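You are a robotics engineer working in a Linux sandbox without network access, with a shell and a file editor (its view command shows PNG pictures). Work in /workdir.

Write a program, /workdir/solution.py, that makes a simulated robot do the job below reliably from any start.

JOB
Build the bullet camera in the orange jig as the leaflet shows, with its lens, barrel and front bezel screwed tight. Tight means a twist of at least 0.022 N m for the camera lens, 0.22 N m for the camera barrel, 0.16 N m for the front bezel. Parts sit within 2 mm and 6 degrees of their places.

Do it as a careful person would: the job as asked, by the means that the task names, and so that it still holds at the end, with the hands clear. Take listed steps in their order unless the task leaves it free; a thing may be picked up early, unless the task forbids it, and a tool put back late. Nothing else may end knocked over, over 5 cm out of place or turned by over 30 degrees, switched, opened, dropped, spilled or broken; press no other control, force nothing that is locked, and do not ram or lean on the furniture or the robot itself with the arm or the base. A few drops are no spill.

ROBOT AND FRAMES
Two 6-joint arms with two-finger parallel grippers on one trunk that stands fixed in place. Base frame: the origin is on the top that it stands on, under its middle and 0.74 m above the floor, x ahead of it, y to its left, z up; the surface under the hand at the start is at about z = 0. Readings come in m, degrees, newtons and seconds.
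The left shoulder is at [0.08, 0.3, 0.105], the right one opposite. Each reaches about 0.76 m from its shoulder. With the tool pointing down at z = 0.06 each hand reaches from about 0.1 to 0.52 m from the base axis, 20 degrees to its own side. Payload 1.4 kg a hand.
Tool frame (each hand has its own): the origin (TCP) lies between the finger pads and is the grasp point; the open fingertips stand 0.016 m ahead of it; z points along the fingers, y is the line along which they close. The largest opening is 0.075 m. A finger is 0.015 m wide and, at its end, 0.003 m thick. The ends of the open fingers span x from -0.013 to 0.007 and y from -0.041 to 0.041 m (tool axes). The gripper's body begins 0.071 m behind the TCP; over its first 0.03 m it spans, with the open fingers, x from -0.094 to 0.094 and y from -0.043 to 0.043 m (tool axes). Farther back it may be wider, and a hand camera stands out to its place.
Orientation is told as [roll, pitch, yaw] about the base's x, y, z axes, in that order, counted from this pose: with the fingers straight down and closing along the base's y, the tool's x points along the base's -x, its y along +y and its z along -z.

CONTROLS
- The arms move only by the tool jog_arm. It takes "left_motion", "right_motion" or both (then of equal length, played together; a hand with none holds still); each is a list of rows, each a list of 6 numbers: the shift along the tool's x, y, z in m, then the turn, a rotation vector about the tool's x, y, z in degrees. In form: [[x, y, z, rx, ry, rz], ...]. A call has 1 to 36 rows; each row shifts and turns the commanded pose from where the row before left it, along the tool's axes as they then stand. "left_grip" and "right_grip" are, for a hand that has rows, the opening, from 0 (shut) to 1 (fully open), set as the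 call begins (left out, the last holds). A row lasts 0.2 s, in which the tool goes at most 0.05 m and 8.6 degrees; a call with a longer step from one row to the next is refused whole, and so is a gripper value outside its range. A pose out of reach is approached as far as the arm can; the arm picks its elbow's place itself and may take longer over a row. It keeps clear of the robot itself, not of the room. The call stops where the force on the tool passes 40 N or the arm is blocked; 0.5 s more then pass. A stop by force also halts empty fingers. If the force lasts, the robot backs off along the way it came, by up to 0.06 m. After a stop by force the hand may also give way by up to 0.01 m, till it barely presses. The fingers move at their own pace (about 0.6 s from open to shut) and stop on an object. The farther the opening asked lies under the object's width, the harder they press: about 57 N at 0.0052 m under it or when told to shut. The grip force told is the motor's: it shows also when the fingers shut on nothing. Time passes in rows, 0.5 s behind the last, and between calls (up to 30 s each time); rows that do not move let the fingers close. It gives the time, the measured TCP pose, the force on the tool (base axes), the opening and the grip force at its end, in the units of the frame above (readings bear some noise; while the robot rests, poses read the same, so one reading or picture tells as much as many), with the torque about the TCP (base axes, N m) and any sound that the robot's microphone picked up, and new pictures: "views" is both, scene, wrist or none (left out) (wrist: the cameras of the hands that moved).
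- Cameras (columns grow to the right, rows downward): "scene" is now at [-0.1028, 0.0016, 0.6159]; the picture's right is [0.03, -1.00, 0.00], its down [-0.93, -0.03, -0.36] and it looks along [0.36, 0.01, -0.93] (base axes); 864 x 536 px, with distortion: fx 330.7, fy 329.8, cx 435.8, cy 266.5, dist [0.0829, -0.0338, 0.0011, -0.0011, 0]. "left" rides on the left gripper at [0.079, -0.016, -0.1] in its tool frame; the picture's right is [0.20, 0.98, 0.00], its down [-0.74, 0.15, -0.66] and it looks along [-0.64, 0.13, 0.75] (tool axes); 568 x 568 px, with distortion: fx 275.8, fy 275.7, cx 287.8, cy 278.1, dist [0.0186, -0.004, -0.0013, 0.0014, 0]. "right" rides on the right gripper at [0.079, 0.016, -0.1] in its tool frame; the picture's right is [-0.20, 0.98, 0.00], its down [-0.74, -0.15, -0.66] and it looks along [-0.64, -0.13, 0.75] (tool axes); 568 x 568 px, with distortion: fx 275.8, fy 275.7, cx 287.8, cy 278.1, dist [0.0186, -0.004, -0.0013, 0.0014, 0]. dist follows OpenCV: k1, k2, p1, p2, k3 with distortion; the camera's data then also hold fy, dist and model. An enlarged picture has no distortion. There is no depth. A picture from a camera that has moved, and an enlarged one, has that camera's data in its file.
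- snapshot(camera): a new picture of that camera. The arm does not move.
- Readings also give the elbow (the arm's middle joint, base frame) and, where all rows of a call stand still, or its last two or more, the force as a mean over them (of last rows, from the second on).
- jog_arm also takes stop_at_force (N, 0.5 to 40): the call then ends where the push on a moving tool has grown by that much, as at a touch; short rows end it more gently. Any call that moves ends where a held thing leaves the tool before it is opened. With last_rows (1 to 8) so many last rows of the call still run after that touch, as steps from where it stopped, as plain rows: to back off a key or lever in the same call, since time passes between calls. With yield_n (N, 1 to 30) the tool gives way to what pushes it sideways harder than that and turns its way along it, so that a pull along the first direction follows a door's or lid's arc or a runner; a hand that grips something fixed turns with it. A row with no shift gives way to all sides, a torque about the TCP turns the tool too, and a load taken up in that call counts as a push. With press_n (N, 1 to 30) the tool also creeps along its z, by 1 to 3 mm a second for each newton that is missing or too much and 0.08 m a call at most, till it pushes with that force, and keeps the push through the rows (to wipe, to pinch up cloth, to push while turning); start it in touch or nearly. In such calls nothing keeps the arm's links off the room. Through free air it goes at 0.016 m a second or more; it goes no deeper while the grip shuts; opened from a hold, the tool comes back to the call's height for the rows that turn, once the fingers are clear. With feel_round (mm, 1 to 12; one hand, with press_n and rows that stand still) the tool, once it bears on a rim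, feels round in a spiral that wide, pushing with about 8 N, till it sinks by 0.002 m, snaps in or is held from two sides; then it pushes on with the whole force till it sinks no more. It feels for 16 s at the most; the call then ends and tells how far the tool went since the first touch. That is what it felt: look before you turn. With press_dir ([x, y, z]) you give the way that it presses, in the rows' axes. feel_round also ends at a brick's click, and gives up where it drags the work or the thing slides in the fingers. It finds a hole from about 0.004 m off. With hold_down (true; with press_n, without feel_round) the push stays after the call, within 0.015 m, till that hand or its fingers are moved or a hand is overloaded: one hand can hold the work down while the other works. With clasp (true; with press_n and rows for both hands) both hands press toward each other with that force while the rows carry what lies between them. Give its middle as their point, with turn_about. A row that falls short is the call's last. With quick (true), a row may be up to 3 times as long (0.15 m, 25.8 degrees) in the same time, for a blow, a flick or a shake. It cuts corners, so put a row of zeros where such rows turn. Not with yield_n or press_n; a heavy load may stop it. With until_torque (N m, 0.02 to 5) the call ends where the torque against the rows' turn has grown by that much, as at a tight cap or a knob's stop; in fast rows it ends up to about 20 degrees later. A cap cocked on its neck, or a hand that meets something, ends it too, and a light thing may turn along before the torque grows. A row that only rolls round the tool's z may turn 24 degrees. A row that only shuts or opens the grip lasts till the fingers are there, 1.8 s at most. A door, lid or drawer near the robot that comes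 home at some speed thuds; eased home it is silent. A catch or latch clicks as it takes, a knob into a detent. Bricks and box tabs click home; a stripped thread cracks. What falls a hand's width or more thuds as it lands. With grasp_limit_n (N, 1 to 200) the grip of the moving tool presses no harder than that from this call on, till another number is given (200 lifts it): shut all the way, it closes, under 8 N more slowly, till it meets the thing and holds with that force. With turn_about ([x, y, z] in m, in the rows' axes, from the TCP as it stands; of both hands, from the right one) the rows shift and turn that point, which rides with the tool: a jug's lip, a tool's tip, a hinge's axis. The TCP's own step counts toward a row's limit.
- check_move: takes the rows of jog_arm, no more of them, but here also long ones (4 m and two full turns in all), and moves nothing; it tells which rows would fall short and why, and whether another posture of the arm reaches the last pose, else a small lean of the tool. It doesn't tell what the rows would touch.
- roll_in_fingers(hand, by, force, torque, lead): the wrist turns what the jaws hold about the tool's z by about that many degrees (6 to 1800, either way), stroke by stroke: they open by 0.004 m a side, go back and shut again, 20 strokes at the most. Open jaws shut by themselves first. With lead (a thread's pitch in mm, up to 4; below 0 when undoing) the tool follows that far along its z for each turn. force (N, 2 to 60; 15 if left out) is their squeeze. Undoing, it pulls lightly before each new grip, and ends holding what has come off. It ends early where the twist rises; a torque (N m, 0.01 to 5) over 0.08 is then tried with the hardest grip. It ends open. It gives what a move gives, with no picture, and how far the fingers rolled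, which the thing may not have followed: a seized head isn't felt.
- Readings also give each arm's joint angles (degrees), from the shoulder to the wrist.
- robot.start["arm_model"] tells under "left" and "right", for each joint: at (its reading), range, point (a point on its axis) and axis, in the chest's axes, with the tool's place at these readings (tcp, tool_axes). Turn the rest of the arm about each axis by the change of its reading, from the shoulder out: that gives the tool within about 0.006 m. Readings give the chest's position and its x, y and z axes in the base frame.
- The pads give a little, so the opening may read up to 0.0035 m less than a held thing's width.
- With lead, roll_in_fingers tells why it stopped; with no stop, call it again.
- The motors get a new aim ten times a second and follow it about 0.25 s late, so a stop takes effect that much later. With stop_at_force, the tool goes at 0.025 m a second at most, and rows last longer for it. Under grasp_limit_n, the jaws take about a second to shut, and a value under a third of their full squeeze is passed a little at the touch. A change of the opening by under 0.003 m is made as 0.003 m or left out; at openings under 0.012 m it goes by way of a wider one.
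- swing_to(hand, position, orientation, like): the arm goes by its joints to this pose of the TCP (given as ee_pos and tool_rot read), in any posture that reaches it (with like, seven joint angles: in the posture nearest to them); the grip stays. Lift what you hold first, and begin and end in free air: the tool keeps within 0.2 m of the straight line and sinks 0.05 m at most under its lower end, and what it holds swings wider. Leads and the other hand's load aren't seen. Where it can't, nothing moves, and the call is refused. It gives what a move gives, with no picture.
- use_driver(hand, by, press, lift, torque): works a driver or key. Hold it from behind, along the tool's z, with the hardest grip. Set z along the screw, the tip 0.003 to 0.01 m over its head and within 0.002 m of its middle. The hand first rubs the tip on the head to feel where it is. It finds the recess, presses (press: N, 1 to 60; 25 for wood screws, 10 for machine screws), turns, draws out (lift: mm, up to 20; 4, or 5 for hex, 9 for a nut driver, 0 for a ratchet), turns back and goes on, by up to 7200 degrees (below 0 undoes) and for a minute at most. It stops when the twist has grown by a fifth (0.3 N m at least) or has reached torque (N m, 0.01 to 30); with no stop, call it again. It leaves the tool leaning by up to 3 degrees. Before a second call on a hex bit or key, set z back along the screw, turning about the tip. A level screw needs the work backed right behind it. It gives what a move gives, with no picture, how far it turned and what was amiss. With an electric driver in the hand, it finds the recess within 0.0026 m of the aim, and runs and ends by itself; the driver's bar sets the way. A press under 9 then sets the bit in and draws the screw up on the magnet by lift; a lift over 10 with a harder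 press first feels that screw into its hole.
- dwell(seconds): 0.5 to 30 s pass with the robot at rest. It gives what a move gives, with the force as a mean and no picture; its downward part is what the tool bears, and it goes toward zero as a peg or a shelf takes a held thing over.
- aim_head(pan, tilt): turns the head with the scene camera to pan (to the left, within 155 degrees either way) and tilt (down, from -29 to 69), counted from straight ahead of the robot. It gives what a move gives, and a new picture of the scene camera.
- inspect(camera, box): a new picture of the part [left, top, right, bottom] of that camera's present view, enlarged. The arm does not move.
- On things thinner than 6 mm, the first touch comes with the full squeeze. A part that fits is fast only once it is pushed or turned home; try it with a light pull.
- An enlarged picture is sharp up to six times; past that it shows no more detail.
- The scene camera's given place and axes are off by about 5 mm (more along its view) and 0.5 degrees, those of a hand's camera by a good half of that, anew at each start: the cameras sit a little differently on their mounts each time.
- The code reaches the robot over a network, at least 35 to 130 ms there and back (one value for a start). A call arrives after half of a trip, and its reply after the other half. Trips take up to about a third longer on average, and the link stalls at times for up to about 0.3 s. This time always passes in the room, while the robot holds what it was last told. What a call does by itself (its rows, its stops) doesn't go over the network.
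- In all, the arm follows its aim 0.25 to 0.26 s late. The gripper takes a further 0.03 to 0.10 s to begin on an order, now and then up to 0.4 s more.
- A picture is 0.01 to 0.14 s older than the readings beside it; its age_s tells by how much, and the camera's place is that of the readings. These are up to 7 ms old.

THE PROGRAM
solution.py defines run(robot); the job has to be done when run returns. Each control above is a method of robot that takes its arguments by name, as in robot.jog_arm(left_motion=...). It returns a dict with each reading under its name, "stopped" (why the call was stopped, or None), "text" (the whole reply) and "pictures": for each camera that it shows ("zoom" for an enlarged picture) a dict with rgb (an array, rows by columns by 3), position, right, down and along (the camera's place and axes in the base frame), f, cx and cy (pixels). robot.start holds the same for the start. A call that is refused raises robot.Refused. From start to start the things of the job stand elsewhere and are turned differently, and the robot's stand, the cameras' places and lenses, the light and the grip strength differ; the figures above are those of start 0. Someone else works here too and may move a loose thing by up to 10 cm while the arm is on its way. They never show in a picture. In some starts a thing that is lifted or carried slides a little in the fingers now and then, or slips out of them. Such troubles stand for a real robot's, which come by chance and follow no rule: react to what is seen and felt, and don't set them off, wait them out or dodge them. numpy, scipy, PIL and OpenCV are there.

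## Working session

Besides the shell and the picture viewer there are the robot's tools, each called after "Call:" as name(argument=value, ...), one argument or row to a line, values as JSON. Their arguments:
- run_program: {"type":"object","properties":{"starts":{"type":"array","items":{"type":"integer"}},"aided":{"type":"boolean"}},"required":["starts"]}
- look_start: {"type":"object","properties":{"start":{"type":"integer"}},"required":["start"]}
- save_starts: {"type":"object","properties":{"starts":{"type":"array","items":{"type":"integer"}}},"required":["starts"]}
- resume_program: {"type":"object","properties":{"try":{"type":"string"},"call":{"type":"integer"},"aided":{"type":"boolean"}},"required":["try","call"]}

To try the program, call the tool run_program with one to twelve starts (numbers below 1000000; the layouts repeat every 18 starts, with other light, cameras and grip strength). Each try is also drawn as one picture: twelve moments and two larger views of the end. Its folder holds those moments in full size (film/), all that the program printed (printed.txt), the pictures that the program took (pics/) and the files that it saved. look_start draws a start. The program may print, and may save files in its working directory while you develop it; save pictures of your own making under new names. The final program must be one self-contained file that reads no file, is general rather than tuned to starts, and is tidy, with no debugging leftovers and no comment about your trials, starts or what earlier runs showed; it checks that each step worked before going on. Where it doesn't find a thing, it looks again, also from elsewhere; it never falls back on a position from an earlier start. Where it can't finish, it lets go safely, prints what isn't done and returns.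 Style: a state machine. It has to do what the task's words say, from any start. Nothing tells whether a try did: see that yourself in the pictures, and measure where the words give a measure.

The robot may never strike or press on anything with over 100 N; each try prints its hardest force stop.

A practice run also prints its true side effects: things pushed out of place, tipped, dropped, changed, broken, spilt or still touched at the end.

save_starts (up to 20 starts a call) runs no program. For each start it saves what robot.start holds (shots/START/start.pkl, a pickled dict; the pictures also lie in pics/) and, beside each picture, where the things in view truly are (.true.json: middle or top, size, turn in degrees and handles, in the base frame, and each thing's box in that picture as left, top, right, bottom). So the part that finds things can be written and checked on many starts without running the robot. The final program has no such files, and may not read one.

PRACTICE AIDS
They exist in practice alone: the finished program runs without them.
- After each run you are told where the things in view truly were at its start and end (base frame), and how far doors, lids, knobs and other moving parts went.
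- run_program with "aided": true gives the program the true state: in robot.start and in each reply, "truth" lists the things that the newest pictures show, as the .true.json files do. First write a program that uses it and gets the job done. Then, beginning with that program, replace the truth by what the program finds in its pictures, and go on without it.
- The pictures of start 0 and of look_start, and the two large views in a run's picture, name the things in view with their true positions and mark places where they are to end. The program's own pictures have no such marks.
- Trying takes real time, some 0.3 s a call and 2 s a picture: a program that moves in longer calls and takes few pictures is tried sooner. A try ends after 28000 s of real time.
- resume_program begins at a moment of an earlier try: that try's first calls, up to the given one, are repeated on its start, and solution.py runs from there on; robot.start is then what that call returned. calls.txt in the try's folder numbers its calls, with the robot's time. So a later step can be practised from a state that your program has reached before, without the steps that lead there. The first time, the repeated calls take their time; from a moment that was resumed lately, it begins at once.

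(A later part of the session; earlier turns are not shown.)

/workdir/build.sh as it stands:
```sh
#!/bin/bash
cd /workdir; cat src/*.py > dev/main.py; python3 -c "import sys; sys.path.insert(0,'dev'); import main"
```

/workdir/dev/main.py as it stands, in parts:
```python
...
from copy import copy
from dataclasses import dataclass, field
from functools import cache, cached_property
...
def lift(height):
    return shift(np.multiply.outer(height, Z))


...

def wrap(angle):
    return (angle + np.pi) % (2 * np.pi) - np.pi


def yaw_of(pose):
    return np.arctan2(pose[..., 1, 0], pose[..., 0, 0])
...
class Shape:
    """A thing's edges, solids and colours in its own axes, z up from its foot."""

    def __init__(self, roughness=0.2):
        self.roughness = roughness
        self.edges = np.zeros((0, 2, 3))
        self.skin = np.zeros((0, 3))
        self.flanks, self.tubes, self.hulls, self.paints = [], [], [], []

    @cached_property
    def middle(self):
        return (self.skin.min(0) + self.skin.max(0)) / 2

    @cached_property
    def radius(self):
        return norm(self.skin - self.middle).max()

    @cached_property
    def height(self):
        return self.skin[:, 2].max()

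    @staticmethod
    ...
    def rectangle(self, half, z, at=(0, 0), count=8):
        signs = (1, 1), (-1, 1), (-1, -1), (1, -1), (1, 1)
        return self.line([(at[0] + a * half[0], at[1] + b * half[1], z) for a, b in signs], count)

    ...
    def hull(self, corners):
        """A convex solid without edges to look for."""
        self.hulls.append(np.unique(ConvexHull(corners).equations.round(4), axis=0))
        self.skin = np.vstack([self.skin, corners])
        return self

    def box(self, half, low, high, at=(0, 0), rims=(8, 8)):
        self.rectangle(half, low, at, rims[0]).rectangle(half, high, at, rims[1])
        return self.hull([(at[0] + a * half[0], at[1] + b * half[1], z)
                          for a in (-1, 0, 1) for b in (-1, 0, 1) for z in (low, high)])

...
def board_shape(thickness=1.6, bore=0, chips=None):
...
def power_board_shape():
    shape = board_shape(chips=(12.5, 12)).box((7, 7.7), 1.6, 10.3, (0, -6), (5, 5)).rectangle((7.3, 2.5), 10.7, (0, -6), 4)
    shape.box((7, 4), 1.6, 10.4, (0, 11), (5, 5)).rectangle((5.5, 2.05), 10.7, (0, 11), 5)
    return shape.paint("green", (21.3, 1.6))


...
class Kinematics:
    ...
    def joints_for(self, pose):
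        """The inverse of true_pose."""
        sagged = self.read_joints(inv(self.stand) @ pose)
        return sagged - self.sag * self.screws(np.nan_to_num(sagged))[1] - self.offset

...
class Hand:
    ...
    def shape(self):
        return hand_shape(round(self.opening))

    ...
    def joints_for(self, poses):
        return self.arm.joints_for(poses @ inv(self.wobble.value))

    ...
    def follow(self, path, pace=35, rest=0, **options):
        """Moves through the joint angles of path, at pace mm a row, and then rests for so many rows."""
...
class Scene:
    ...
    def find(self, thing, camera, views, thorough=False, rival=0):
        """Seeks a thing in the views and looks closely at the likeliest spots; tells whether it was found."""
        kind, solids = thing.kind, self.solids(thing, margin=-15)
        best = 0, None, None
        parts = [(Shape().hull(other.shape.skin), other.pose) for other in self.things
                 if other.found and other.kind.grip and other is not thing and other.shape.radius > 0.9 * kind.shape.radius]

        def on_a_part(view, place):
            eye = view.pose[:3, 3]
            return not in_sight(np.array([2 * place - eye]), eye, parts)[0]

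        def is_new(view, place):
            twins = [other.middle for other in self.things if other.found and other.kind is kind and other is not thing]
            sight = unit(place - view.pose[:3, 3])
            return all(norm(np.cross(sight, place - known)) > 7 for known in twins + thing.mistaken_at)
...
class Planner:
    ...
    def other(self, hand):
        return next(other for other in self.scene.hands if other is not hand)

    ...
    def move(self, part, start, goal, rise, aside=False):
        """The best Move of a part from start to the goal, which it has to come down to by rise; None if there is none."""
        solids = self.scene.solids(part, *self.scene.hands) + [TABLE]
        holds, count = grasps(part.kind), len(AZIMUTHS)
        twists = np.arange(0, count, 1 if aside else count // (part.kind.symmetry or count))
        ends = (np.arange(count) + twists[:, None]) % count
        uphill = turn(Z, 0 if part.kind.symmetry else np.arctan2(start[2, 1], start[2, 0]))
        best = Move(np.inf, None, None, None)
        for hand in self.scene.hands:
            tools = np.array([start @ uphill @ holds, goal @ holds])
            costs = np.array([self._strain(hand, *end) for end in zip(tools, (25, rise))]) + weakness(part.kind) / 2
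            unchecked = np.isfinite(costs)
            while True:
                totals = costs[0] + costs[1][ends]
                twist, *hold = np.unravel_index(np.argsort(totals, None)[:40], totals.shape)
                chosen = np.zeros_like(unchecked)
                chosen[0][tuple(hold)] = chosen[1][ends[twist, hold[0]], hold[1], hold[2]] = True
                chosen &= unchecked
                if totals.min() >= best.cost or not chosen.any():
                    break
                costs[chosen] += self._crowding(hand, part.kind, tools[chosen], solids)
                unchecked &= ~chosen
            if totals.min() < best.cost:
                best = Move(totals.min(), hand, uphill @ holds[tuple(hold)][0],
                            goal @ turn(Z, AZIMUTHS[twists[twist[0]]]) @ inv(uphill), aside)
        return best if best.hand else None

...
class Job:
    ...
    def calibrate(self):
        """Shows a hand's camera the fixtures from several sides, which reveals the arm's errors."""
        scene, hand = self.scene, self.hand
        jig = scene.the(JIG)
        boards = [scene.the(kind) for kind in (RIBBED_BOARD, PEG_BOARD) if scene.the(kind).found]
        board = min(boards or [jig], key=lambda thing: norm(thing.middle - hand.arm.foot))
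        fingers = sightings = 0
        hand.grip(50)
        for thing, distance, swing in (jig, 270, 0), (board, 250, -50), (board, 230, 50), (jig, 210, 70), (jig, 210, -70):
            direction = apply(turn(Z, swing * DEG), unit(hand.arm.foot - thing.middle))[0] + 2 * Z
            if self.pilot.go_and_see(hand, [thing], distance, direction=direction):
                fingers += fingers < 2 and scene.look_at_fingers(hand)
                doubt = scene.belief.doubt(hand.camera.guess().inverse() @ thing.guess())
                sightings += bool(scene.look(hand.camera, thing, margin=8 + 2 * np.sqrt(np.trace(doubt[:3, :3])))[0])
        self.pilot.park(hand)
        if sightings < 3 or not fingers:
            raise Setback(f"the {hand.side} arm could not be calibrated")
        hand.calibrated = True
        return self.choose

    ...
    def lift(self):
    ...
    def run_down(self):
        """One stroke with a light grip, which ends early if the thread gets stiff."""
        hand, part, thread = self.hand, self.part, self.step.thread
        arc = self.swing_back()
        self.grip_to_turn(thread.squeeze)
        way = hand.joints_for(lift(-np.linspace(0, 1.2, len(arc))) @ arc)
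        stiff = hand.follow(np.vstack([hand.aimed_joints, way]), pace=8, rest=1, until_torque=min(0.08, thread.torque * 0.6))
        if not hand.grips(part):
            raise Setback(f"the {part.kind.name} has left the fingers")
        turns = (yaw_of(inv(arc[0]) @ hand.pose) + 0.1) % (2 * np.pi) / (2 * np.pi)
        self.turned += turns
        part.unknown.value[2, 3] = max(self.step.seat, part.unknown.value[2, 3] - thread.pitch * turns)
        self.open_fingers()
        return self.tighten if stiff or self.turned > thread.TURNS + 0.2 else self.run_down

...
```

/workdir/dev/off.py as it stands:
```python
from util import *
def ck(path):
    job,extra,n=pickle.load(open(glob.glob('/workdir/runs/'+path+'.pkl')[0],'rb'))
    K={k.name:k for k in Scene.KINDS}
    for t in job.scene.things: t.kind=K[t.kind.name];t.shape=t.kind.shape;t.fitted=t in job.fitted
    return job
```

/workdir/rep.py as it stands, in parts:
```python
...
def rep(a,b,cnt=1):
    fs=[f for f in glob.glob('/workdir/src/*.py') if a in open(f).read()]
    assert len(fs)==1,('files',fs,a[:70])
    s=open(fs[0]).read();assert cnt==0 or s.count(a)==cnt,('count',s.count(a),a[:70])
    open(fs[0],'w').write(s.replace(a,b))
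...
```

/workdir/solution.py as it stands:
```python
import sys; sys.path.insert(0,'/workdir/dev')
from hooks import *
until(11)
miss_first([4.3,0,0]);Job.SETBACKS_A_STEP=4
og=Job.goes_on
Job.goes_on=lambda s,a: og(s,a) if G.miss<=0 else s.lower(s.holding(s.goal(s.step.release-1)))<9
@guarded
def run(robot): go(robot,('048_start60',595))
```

```bash
cd /workdir; cat src/g_hand.py; cat /tmp/q5.out
```

```text
# ---------------------------------------------------------------- the robot

class Link:
    """Calls the robot and keeps its latest readings."""

    def __init__(self, robot):
        self.robot = robot
        self.readings = dict(robot.start)

    def __call__(self, control, **arguments):
        try:
            reply = getattr(self.robot, control)(**arguments)
        except self.robot.Refused as refusal:
            raise Setback(f"{control} was refused: {refusal}") from refusal
        self.readings.update(reply)
        return reply


def pose_of_picture(picture):
    axes = np.column_stack([picture["right"], picture["down"], picture["along"]])
    return shift(1000 * np.array(picture["position"])) @ turn(Rotation.from_matrix(axes).as_rotvec())


class Camera:
    """A camera on a carrier, the head or a hand, with a mount that is only roughly known."""

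    def __init__(self, link, name, carrier, mount):
        self.link, self.name, self.carrier, self.mount = link, name, carrier, mount
        self.lens = link.robot.start["pictures"][name]
        self.size = np.array(self.lens["rgb"].shape[1::-1])

    def guess(self):
        return self.carrier.guess() @ self.mount.guess()

    def pixels(self, points):
        points = apply(inv(self.guess().pose), points)
        flat = np.clip(points[:, :2] / np.maximum(points[:, 2:], 1), -1.3, 1.3)
        square = (flat ** 2).sum(1, keepdims=True)
        first, second = self.lens.get("dist", (0, 0))[:2]
        return flat * (1 + first * square + second * square ** 2) * self.lens["f"] + [self.lens["cx"], self.lens["cy"]]

    def faces(self, point):
        pixel = self.pixels(point[None])[0]
        return (pixel > 20).all() and (pixel < self.size - 20).all()

    def look(self, points):
        """An enlarged picture that takes in the points."""
        pixels = np.clip(self.pixels(points), 0, self.size)
        half = self.size / 2 * np.clip((np.ptp(pixels, axis=0) / self.size).max(), 1 / 6, 1)
        middle = np.clip((pixels.min(0) + pixels.max(0)) / 2, half, self.size - half)
        box = np.rint([*(middle - half), *(middle + half)]).astype(int).tolist()
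        return View(self.link("inspect", camera=self.name, box=box)["pictures"]["zoom"], self.guess().pose)


class Head:
    def __init__(self, link, belief):
        self.link, self.belief = link, belief
        self.pose = pose_of_picture(link.robot.start["pictures"]["scene"])
        self.camera = Camera(link, "scene", self, Unknown(belief, np.eye(4), spread(5, 9, 0.5, 0.5)))

    def guess(self):
        return self.belief.certain(self.pose)

    def aim(self, pan, tilt):
        self.pose = pose_of_picture(self.link("aim_head", pan=pan, tilt=tilt)["pictures"]["scene"])
        self.camera.mount.loosen(spread(0.5, 0.5, 0.1, 0.1))


class Hand:
    """One arm with its gripper and camera. Poses are true ones; joint angles are as read."""
    WIDEST = 75
    SHORT = "out of reach"
    # What the arm's calibration leaves unexplained, and over what travel that changes.
    WOBBLE, WOBBLE_TRAVEL = spread(0.6, 0.6, 0.17, 0.17), 200
    # The first joint bears no weight, so the arm stays behind its motor by up to this angle.
    BACKLASH = np.array([0.15, 0, 0, 0, 0, 0]) * DEG
    lag = 0 * BACKLASH

    def __init__(self, link, belief, side):
        self.link, self.side = link, side
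        self.outward = 1 if side == "left" else -1
        self.arm = Kinematics(ARM_FEET[side])
        self.stand = Unknown(belief, self.arm.stand, spread(10, 4, 0.7, 1))
        self.offset = Unknown(belief, self.arm.offset, np.diag(np.square([1, 1, 1.5, 3, 3, 2])) * DEG ** 2)
        self.arm.sag[:] = np.array([0, 0.0004, 0.0004, 0.01, 0.008, 0]) * DEG
        self.sag = Unknown(belief, self.arm.sag, np.diag(np.square([0, 0.001, 0.002, 0.003, 0.003, 0])) * DEG ** 2)
        self.wobble = Unknown(belief, np.eye(4), self.WOBBLE)
        mount = inv(self.read_pose) @ pose_of_picture(link.robot.start["pictures"][side])
        self.camera = Camera(link, side, self, Unknown(belief, mount, spread(2.2, 4, 0.25, 0.25)))
        self.aim = self.read_pose
        self.load = None
        self.calibrated = False
        self.troubles = []  # tool poses at which something went wrong

    def reading(self, name):
        return np.array(self.link.readings[f"{self.side}_{name}"], float)

    @property
    def read_pose(self):
        turning = Rotation.from_euler("xyz", self.reading("tool_rot"), degrees=True).as_rotvec()
        return shift(1000 * self.reading("ee_pos")) @ turn(turning) @ turn(Y, np.pi)

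    @property
    def joints(self):
        return self.arm.read_joints(self.read_pose) + self.lag

    @property
    def aimed_joints(self):
        return self.arm.read_joints(self.aim)

    @property
    def opening(self):
        return 1000 * float(self.reading("width"))

    @property
    def shape(self):
        return hand_shape(round(self.opening))

    @property
    def pose(self):
        return self.arm.true_pose(self.joints) @ self.wobble.value

    def guess(self):
        pose = self.arm.true_pose(self.joints)
        screws, levers = self.arm.screws(self.joints + self.arm.offset)
        slopes = (adjoint(self.arm.stand) @ self.stand.slopes
                  + screws.T @ (self.offset.slopes + levers[:, None] * self.sag.slopes))
        return Guess(pose, adjoint(inv(pose)) @ slopes) @ self.wobble.guess()

    def grips(self, part):
        """Whether the fingers stand as far apart as the part is wide."""
        radius = part.kind.grip[0]
        return abs(self.opening + 1.2 - 2 * radius) < min(radius, 3)

    def solids(self, margin=0):
        """The (shape, pose) of the gripper and the links, with a margin; below zero it slims the links alone."""
        links = [(shape.grown(margin), pose) for shape, pose in self.arm.links(self.joints)]
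        return [(self.shape.grown(max(margin, 0)), self.pose)] + links

    def joints_for(self, poses):
        return self.arm.joints_for(poses @ inv(self.wobble.value))

    def _jog(self, aims, **options):
        """Sends the rows that lead through the aims; tells why they were cut short, if they were."""
        rows, before, joints = [], self.read_pose, self.joints
        for aim in aims:
            step = to_twist(inv(self.aim) @ aim)
            row = np.r_[np.round(step[:3] / 1000, 4), np.round(step[3:] / DEG, 2)]
            self.aim = self.aim @ from_twist(np.r_[row[:3] * 1000, row[3:] * DEG])
            rows.append(row.tolist())
        reply = self.link("jog_arm", **{f"{self.side}_motion": rows}, **options)
        reason = reply["stopped"] or (self.SHORT if self.SHORT in reply["text"] else None)
        if reason:
            self.aim, aims = self.read_pose, []
        motors = self.arm.read_joints(self.read_pose)
        for passed in [*(self.arm.read_joints(aim) for aim in aims[:-3]), motors]:
            joints = np.clip(joints, passed - self.BACKLASH, passed + self.BACKLASH)
        self.lag = joints - motors
        moved = to_twist(inv(before) @ self.read_pose)
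        keep = np.exp(-(15 + norm(moved[:3]) + 100 * norm(moved[3:])) / self.WOBBLE_TRAVEL)
        self.wobble.become(Guess(from_twist(keep * to_twist(self.wobble.value)), keep * self.wobble.slopes),
                           (1 - keep ** 2) * self.WOBBLE)
        return reason

    def can_follow(self, path):
        """Whether the robot's own check finds the joint angles of path in reach."""
        poses = self.arm.read_pose(path[np.unique(np.linspace(0, len(path) - 1, 25).astype(int))])
        rows = to_twist(inv(poses[:-1]) @ poses[1:]) / np.repeat([1000, DEG], 3)
        verdict = self.link("check_move", **{f"{self.side}_motion": rows.tolist()})["text"]
        short = re.search(r"fall short: row ([\d, ]+)", verdict)
        return not short or short[1].strip() == "1"

    def follow(self, path, pace=35, rest=0, **options):
        """Moves through the joint angles of path, at pace mm a row, and then rests for so many rows."""
        if not np.isfinite(path).all():
            raise NoWay("a pose is out of reach")
        fine = np.concatenate([path[:1]] + [np.linspace(a, b, 21)[1:] for a, b in zip(path, path[1:])])
        poses = self.arm.read_pose(fine)
        steps = to_twist(inv(poses[:-1]) @ poses[1:])
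        efforts = np.maximum(norm(steps[:, :3]) / pace, norm(steps[:, 3:]) / (min(pace, 7) * DEG))
        aims = list(self.arm.read_pose(paced(fine, efforts)[1:]))
        aims += aims[-1:] * rest
        for first in range(0, len(aims), 36):
            reason = self._jog(aims[first:first + 36], **options)
            if reason:
                return reason
        return None

    def glide(self, *poses, pace=8, **options):
        """Moves straight from pose to pose."""
        path = [self.aimed_joints]
        for pose in poses:
            start = self.arm.true_pose(path[-1]) @ self.wobble.value
            path.extend(self.joints_for(between(start, pose, 1 + int(norm(pose[:3, 3] - start[:3, 3]) / 8))))
        return self.follow(np.clip(path, *self.arm.limits), pace, **options)

    def expect_no(self, stop):
        if stop:
            raise Setback(f"the {self.side} arm was stopped: {stop}")

    def error(self, pose):
        """How far the tool is from the pose, in base axes."""
        return self.pose[:3, 3] - pose[:3, 3]

    def trim(self, share):
        """Counts a share of what the tool, at rest in the air, trails its aim as part of the aim."""
        self.aim = self.aim @ from_twist(share * to_twist(inv(self.aim) @ self.read_pose))

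    def settle(self, pose, tolerance=0.5, tries=4):
        """Corrects the aim until the tool, free in the air, has truly come to the pose."""
        for attempt in range(tries):
            if norm(self.error(pose) * [1, 1, 0.5]) < tolerance:
                break
            wanted = self.joints_for(pose)
            wanted += np.clip(3 * (wanted - self.joints), -self.BACKLASH, self.BACKLASH)
            self.expect_no(self.follow(np.array([self.aimed_joints, wanted]), 5, rest=1))
            if norm(self.error(pose)) > 9 * 0.7 ** attempt:
                raise Setback(f"the {self.side} hand met something")
            self.trim(0.35)

    def grip(self, opening, force=200):
        share = float(np.clip(opening / self.WIDEST, 0, 1))
        self._jog([self.aim] * 2, grasp_limit_n=force, **{f"{self.side}_grip": share})
```

```bash
cd /workdir; awk 'length>120 {print FILENAME": "FNR": "length}' src/*.py; python3 -m pyflakes dev/main.py 2>&1 | head; for w in wrap field '\.height' turned between islice chain copy BUILDING_SPACE PEG_BOARD '\.wall' NoWay; do echo "$w $(grep -c "$w" dev/main.py)"; done; python3 - <<'E'
import ast,re
s=open('/workdir/dev/main.py').read()
t=ast.parse(s)
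names=set()
for n in ast.walk(t):
    if isinstance(n,(ast.FunctionDef,ast.ClassDef)): names.add(n.name)
    if isinstance(n,ast.Name) and isinstance(n.ctx,ast.Store): names.add(n.id)
    if isinstance(n,ast.Attribute) and isinstance(n.ctx,ast.Store): names.add(n.attr)
    if isinstance(n,ast.arg): names.add(n.arg)
for n in sorted(names):
    if len(re.findall(r'\b'+n+r'\b',s))<2: print('once',n)
# unused locals
for f in ast.walk(t):
    if isinstance(f,ast.FunctionDef):
        st={n.id for n in ast.walk(f) if isinstance(n,ast.Name) and isinstance(n.ctx,ast.Store)}|{a.arg for a in f.args.args}
        ld={n.id for n in ast.walk(f) if isinstance(n,ast.Name) and isinstance(n.ctx,ast.Load)}
        u=st-ld-{'_','self'}
        if u: print(f.name,u)
E
cat /tmp/q5.out
```

```text
src/b2_kinds.py: 58: 123
src/h_scene.py: 158: 124
src/i_plan.py: 181: 122
src/j_job.py: 258: 122
src/j_job.py: 507: 125
python3.13: No module named pyflakes
wrap 1
field 1
\.height 0
turned 10
between 6
islice 3
chain 2
copy 4
BUILDING_SPACE 2
PEG_BOARD 3
\.wall 2
NoWay 5
once __call__
once __matmul__
once wrap
```

```bash
cd /workdir; cat rep.py; python3 - <<'E'
from rep import *
rep('a_geom','''def wrap(angle):
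    return (angle + np.pi) % (2 * np.pi) - np.pi


''','')
rep('a_geom','import dataclass, field','import dataclass')
E
grep -n "wrap\b" dev/*.py /tmp/p.py /tmp/q.py | head; cat /tmp/q5.out
```

```text
import glob
def rep(a,b,cnt=1):
    fs=[f for f in glob.glob('/workdir/src/*.py') if a in open(f).read()]
    assert len(fs)==1,('files',fs,a[:70])
    s=open(fs[0]).read();assert cnt==0 or s.count(a)==cnt,('count',s.count(a),a[:70])
    open(fs[0],'w').write(s.replace(a,b))
def cut(a,z,b):
    """replace from the start of a up to (not including) z"""
    fs=[f for f in glob.glob('/workdir/src/*.py') if a in open(f).read()]
    assert len(fs)==1,('files',fs,a[:70])
    s=open(fs[0]).read();assert s.count(a)==1,('count',a[:70]);i=s.index(a);j=len(s) if z is None else s.index(z,i+len(a))
    open(fs[0],'w').write(s[:i]+b+s[j:])
dev/ex.py:37:    back=(h.joints_for(T)[5]-h.joints[5]);back=back+wrap(yaw_of(inv(h.pose)@T)-back)
dev/main.py:108:def wrap(angle):Traceback (most recent call last):
  File "<stdin>", line 2, in <module>
  File "/workdir/rep.py", line 4, in rep
    assert len(fs)==1,('files',fs,a[:70])
           ^^^^^^^^^^
AssertionError: ('files', [], 'a_geom')
```

```bash
cd /workdir; python3 - <<'E'
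from rep import *
rep('''def wrap(angle):
    return (angle + np.pi) % (2 * np.pi) - np.pi


''','')
rep('import dataclass, field','import dataclass')
rep('''    @cached_property
    def height(self):
        return self.skin[:, 2].max()

''','')
rep('''    shape = board_shape(chips=(12.5, 12)).box((7, 7.7), 1.6, 10.3, (0, -6), (5, 5)).rectangle((7.3, 2.5), 10.7, (0, -6), 4)
''','''    shape = board_shape(chips=(12.5, 12))
    shape.box((7, 7.7), 1.6, 10.3, (0, -6), (5, 5)).rectangle((7.3, 2.5), 10.7, (0, -6), 4)
''')
rep('''        parts = [(Shape().hull(other.shape.skin), other.pose) for other in self.things
                 if other.found and other.kind.grip and other is not thing and other.shape.radius > 0.9 * kind.shape.radius]
''','''        parts = [(Shape().hull(other.shape.skin), other.pose) for other in self.things if other is not thing
                 and other.found and other.kind.grip and other.shape.radius > 0.9 * kind.shape.radius]
''')
rep('''"""The best Move of a part from start to the goal, which it has to come down to by rise; None if there is none."""''',
'''"""The best Move, if any, of a part from start to the goal, which it has to come down to by rise."""''')
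rep('''        for thing, distance, swing in (jig, 270, 0), (board, 250, -50), (board, 230, 50), (jig, 210, 70), (jig, 210, -70):
''','''        for thing, distance, swing in ((jig, 270, 0), (board, 250, -50), (board, 230, 50),
                                       (jig, 210, 70), (jig, 210, -70)):
''')
rep('''        way = hand.joints_for(lift(-np.linspace(0, 1.2, len(arc))) @ arc)
        stiff = hand.follow(np.vstack([hand.aimed_joints, way]), pace=8, rest=1, until_torque=min(0.08, thread.torque * 0.6))
''','''        way = np.vstack([hand.aimed_joints, hand.joints_for(lift(-np.linspace(0, 1.2, len(arc))) @ arc)])
        stiff = hand.follow(way, pace=8, rest=1, until_torque=min(0.08, thread.torque * 0.6))
''')
E
./build.sh; awk 'length>120 {print FILENAME": "FNR": "length}' src/*.py; cat /tmp/q5.out; ps aux | grep q5 | head -3; grep -n -B3 -A3 '^# ------' dev/main.py | head -120
```

```text
agent     2104  0.0  0.0   7696  3240 ?        S    02:18   0:00 timeout 500 python3 -u /tmp/q5.py
agent     2213  0.0  0.0   4320  2664 ?        S    02:19   0:00 grep q5
30-    """A move can't be planned; nothing has moved."""
31-
32-
33:# ---------------------------------------------------------------- poses
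34-
35-def shift(offset):
36-    """The pose (or stack of poses) of a pure translation."""
--
114-
115-
116-
117:# ---------------------------------------------------------------- shapes
118-
119-class Shape:
120-    """A thing's edges, solids and colours in its own axes, z up from its foot."""
--
434-BARREL = Kind("camera barrel", barrel_shape(), 0, (29, 30, 9), may_lie=True)
435-BEZEL = Kind("front bezel", bezel_shape(), 0, (30, 8.5, 5.5))
436-
437:# ---------------------------------------------------------------- arms
438-
439-class Kinematics:
440-    """One arm's geometry, as read from its motors and as calibrated.
--
546-        """The joints' slack at a pose; below zero if it is out of reach."""
547-        return np.nan_to_num(self.joint_slack(self.joints_for(pose)), nan=-1)
548-
549:# ---------------------------------------------------------------- pictures
550-
551-@dataclass
552-class Fit:
--
717-        return Fit(pose, information[best], scores[best], lengths[seen].sum())
718-
719-
720:# ---------------------------------------------------------------- searching
721-
722-WORK_AREA = np.array([[-40, -580], [680, 520]])
723-ARM_FEET = {"left": np.array([60.0, 300, 0]), "right": np.array([60.0, -300, 0])}
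--
824-    return best
825-
826-
827:# ---------------------------------------------------------------- estimation
828-
829-@dataclass
830-class Guess:
--
941-        self.carrier = carrier
942-
943-
944:# ---------------------------------------------------------------- the robot
945-
946-class Link:
947-    """Calls the robot and keeps its latest readings."""
--
1166-        self._jog([self.aim] * 2, grasp_limit_n=force, **{f"{self.side}_grip": share})
1167-
1168-
1169:# ---------------------------------------------------------------- what is where
1170-
1171-class Scene:
1172-    """The things on the table and the robot among them, kept up to date by looking."""
--
1370-                self.find(thing, camera, views) or self.find(thing, camera, views, thorough=True)
1371-
1372-
1373:# ---------------------------------------------------------------- planning
1374-
1375-AZIMUTHS = np.arange(0, 360, 15) * DEG
1376-PITCHES = np.r_[0, np.outer([7, 14, 22, 28, 34, 41, 48, 56, 61, 75, 90, 105, 130], [1, -1]).ravel()] * DEG
--
1663-        return False
1664-
1665-
1666:# ---------------------------------------------------------------- the job
1667-
1668-@dataclass
1669-class Thread:
```

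```bash
cd /workdir; for f in src/*.py; do python3 - "$f" <<'E'
import sys
f=sys.argv[1];s=open(f).read().strip('\n')+'\n'
open(f,'w').write(s if 'a_geom' in f else '\n\n'+s)
E
done; ./build.sh; python3 - <<'E'
import re
s=open('/workdir/dev/main.py').read()
print(len(re.findall(r'\n\n\n\n',s)), [m.group(0)[:60] for m in re.finditer(r'[^\n]\n\n# -----.*',s)])
E
sleep 240; cat /tmp/q5.out
```

```text
0 []
brass spacer aside90/67s
brass spacer aside90/60s
brass spacer aside90/33s
brass spacer aside90/10s
nylon spacer aside90/28s
nylon spacer ok/4s
```

```bash
cd /workdir; ./build.sh; cp dev/main.py solution.py; rm -rf /tmp/src057; cp -r src /tmp/src057; wc solution.py; grep -n "open(\|pickle\|truth\|imwrite" solution.py
```

```text
  2180  12300 106352 solution.py
```

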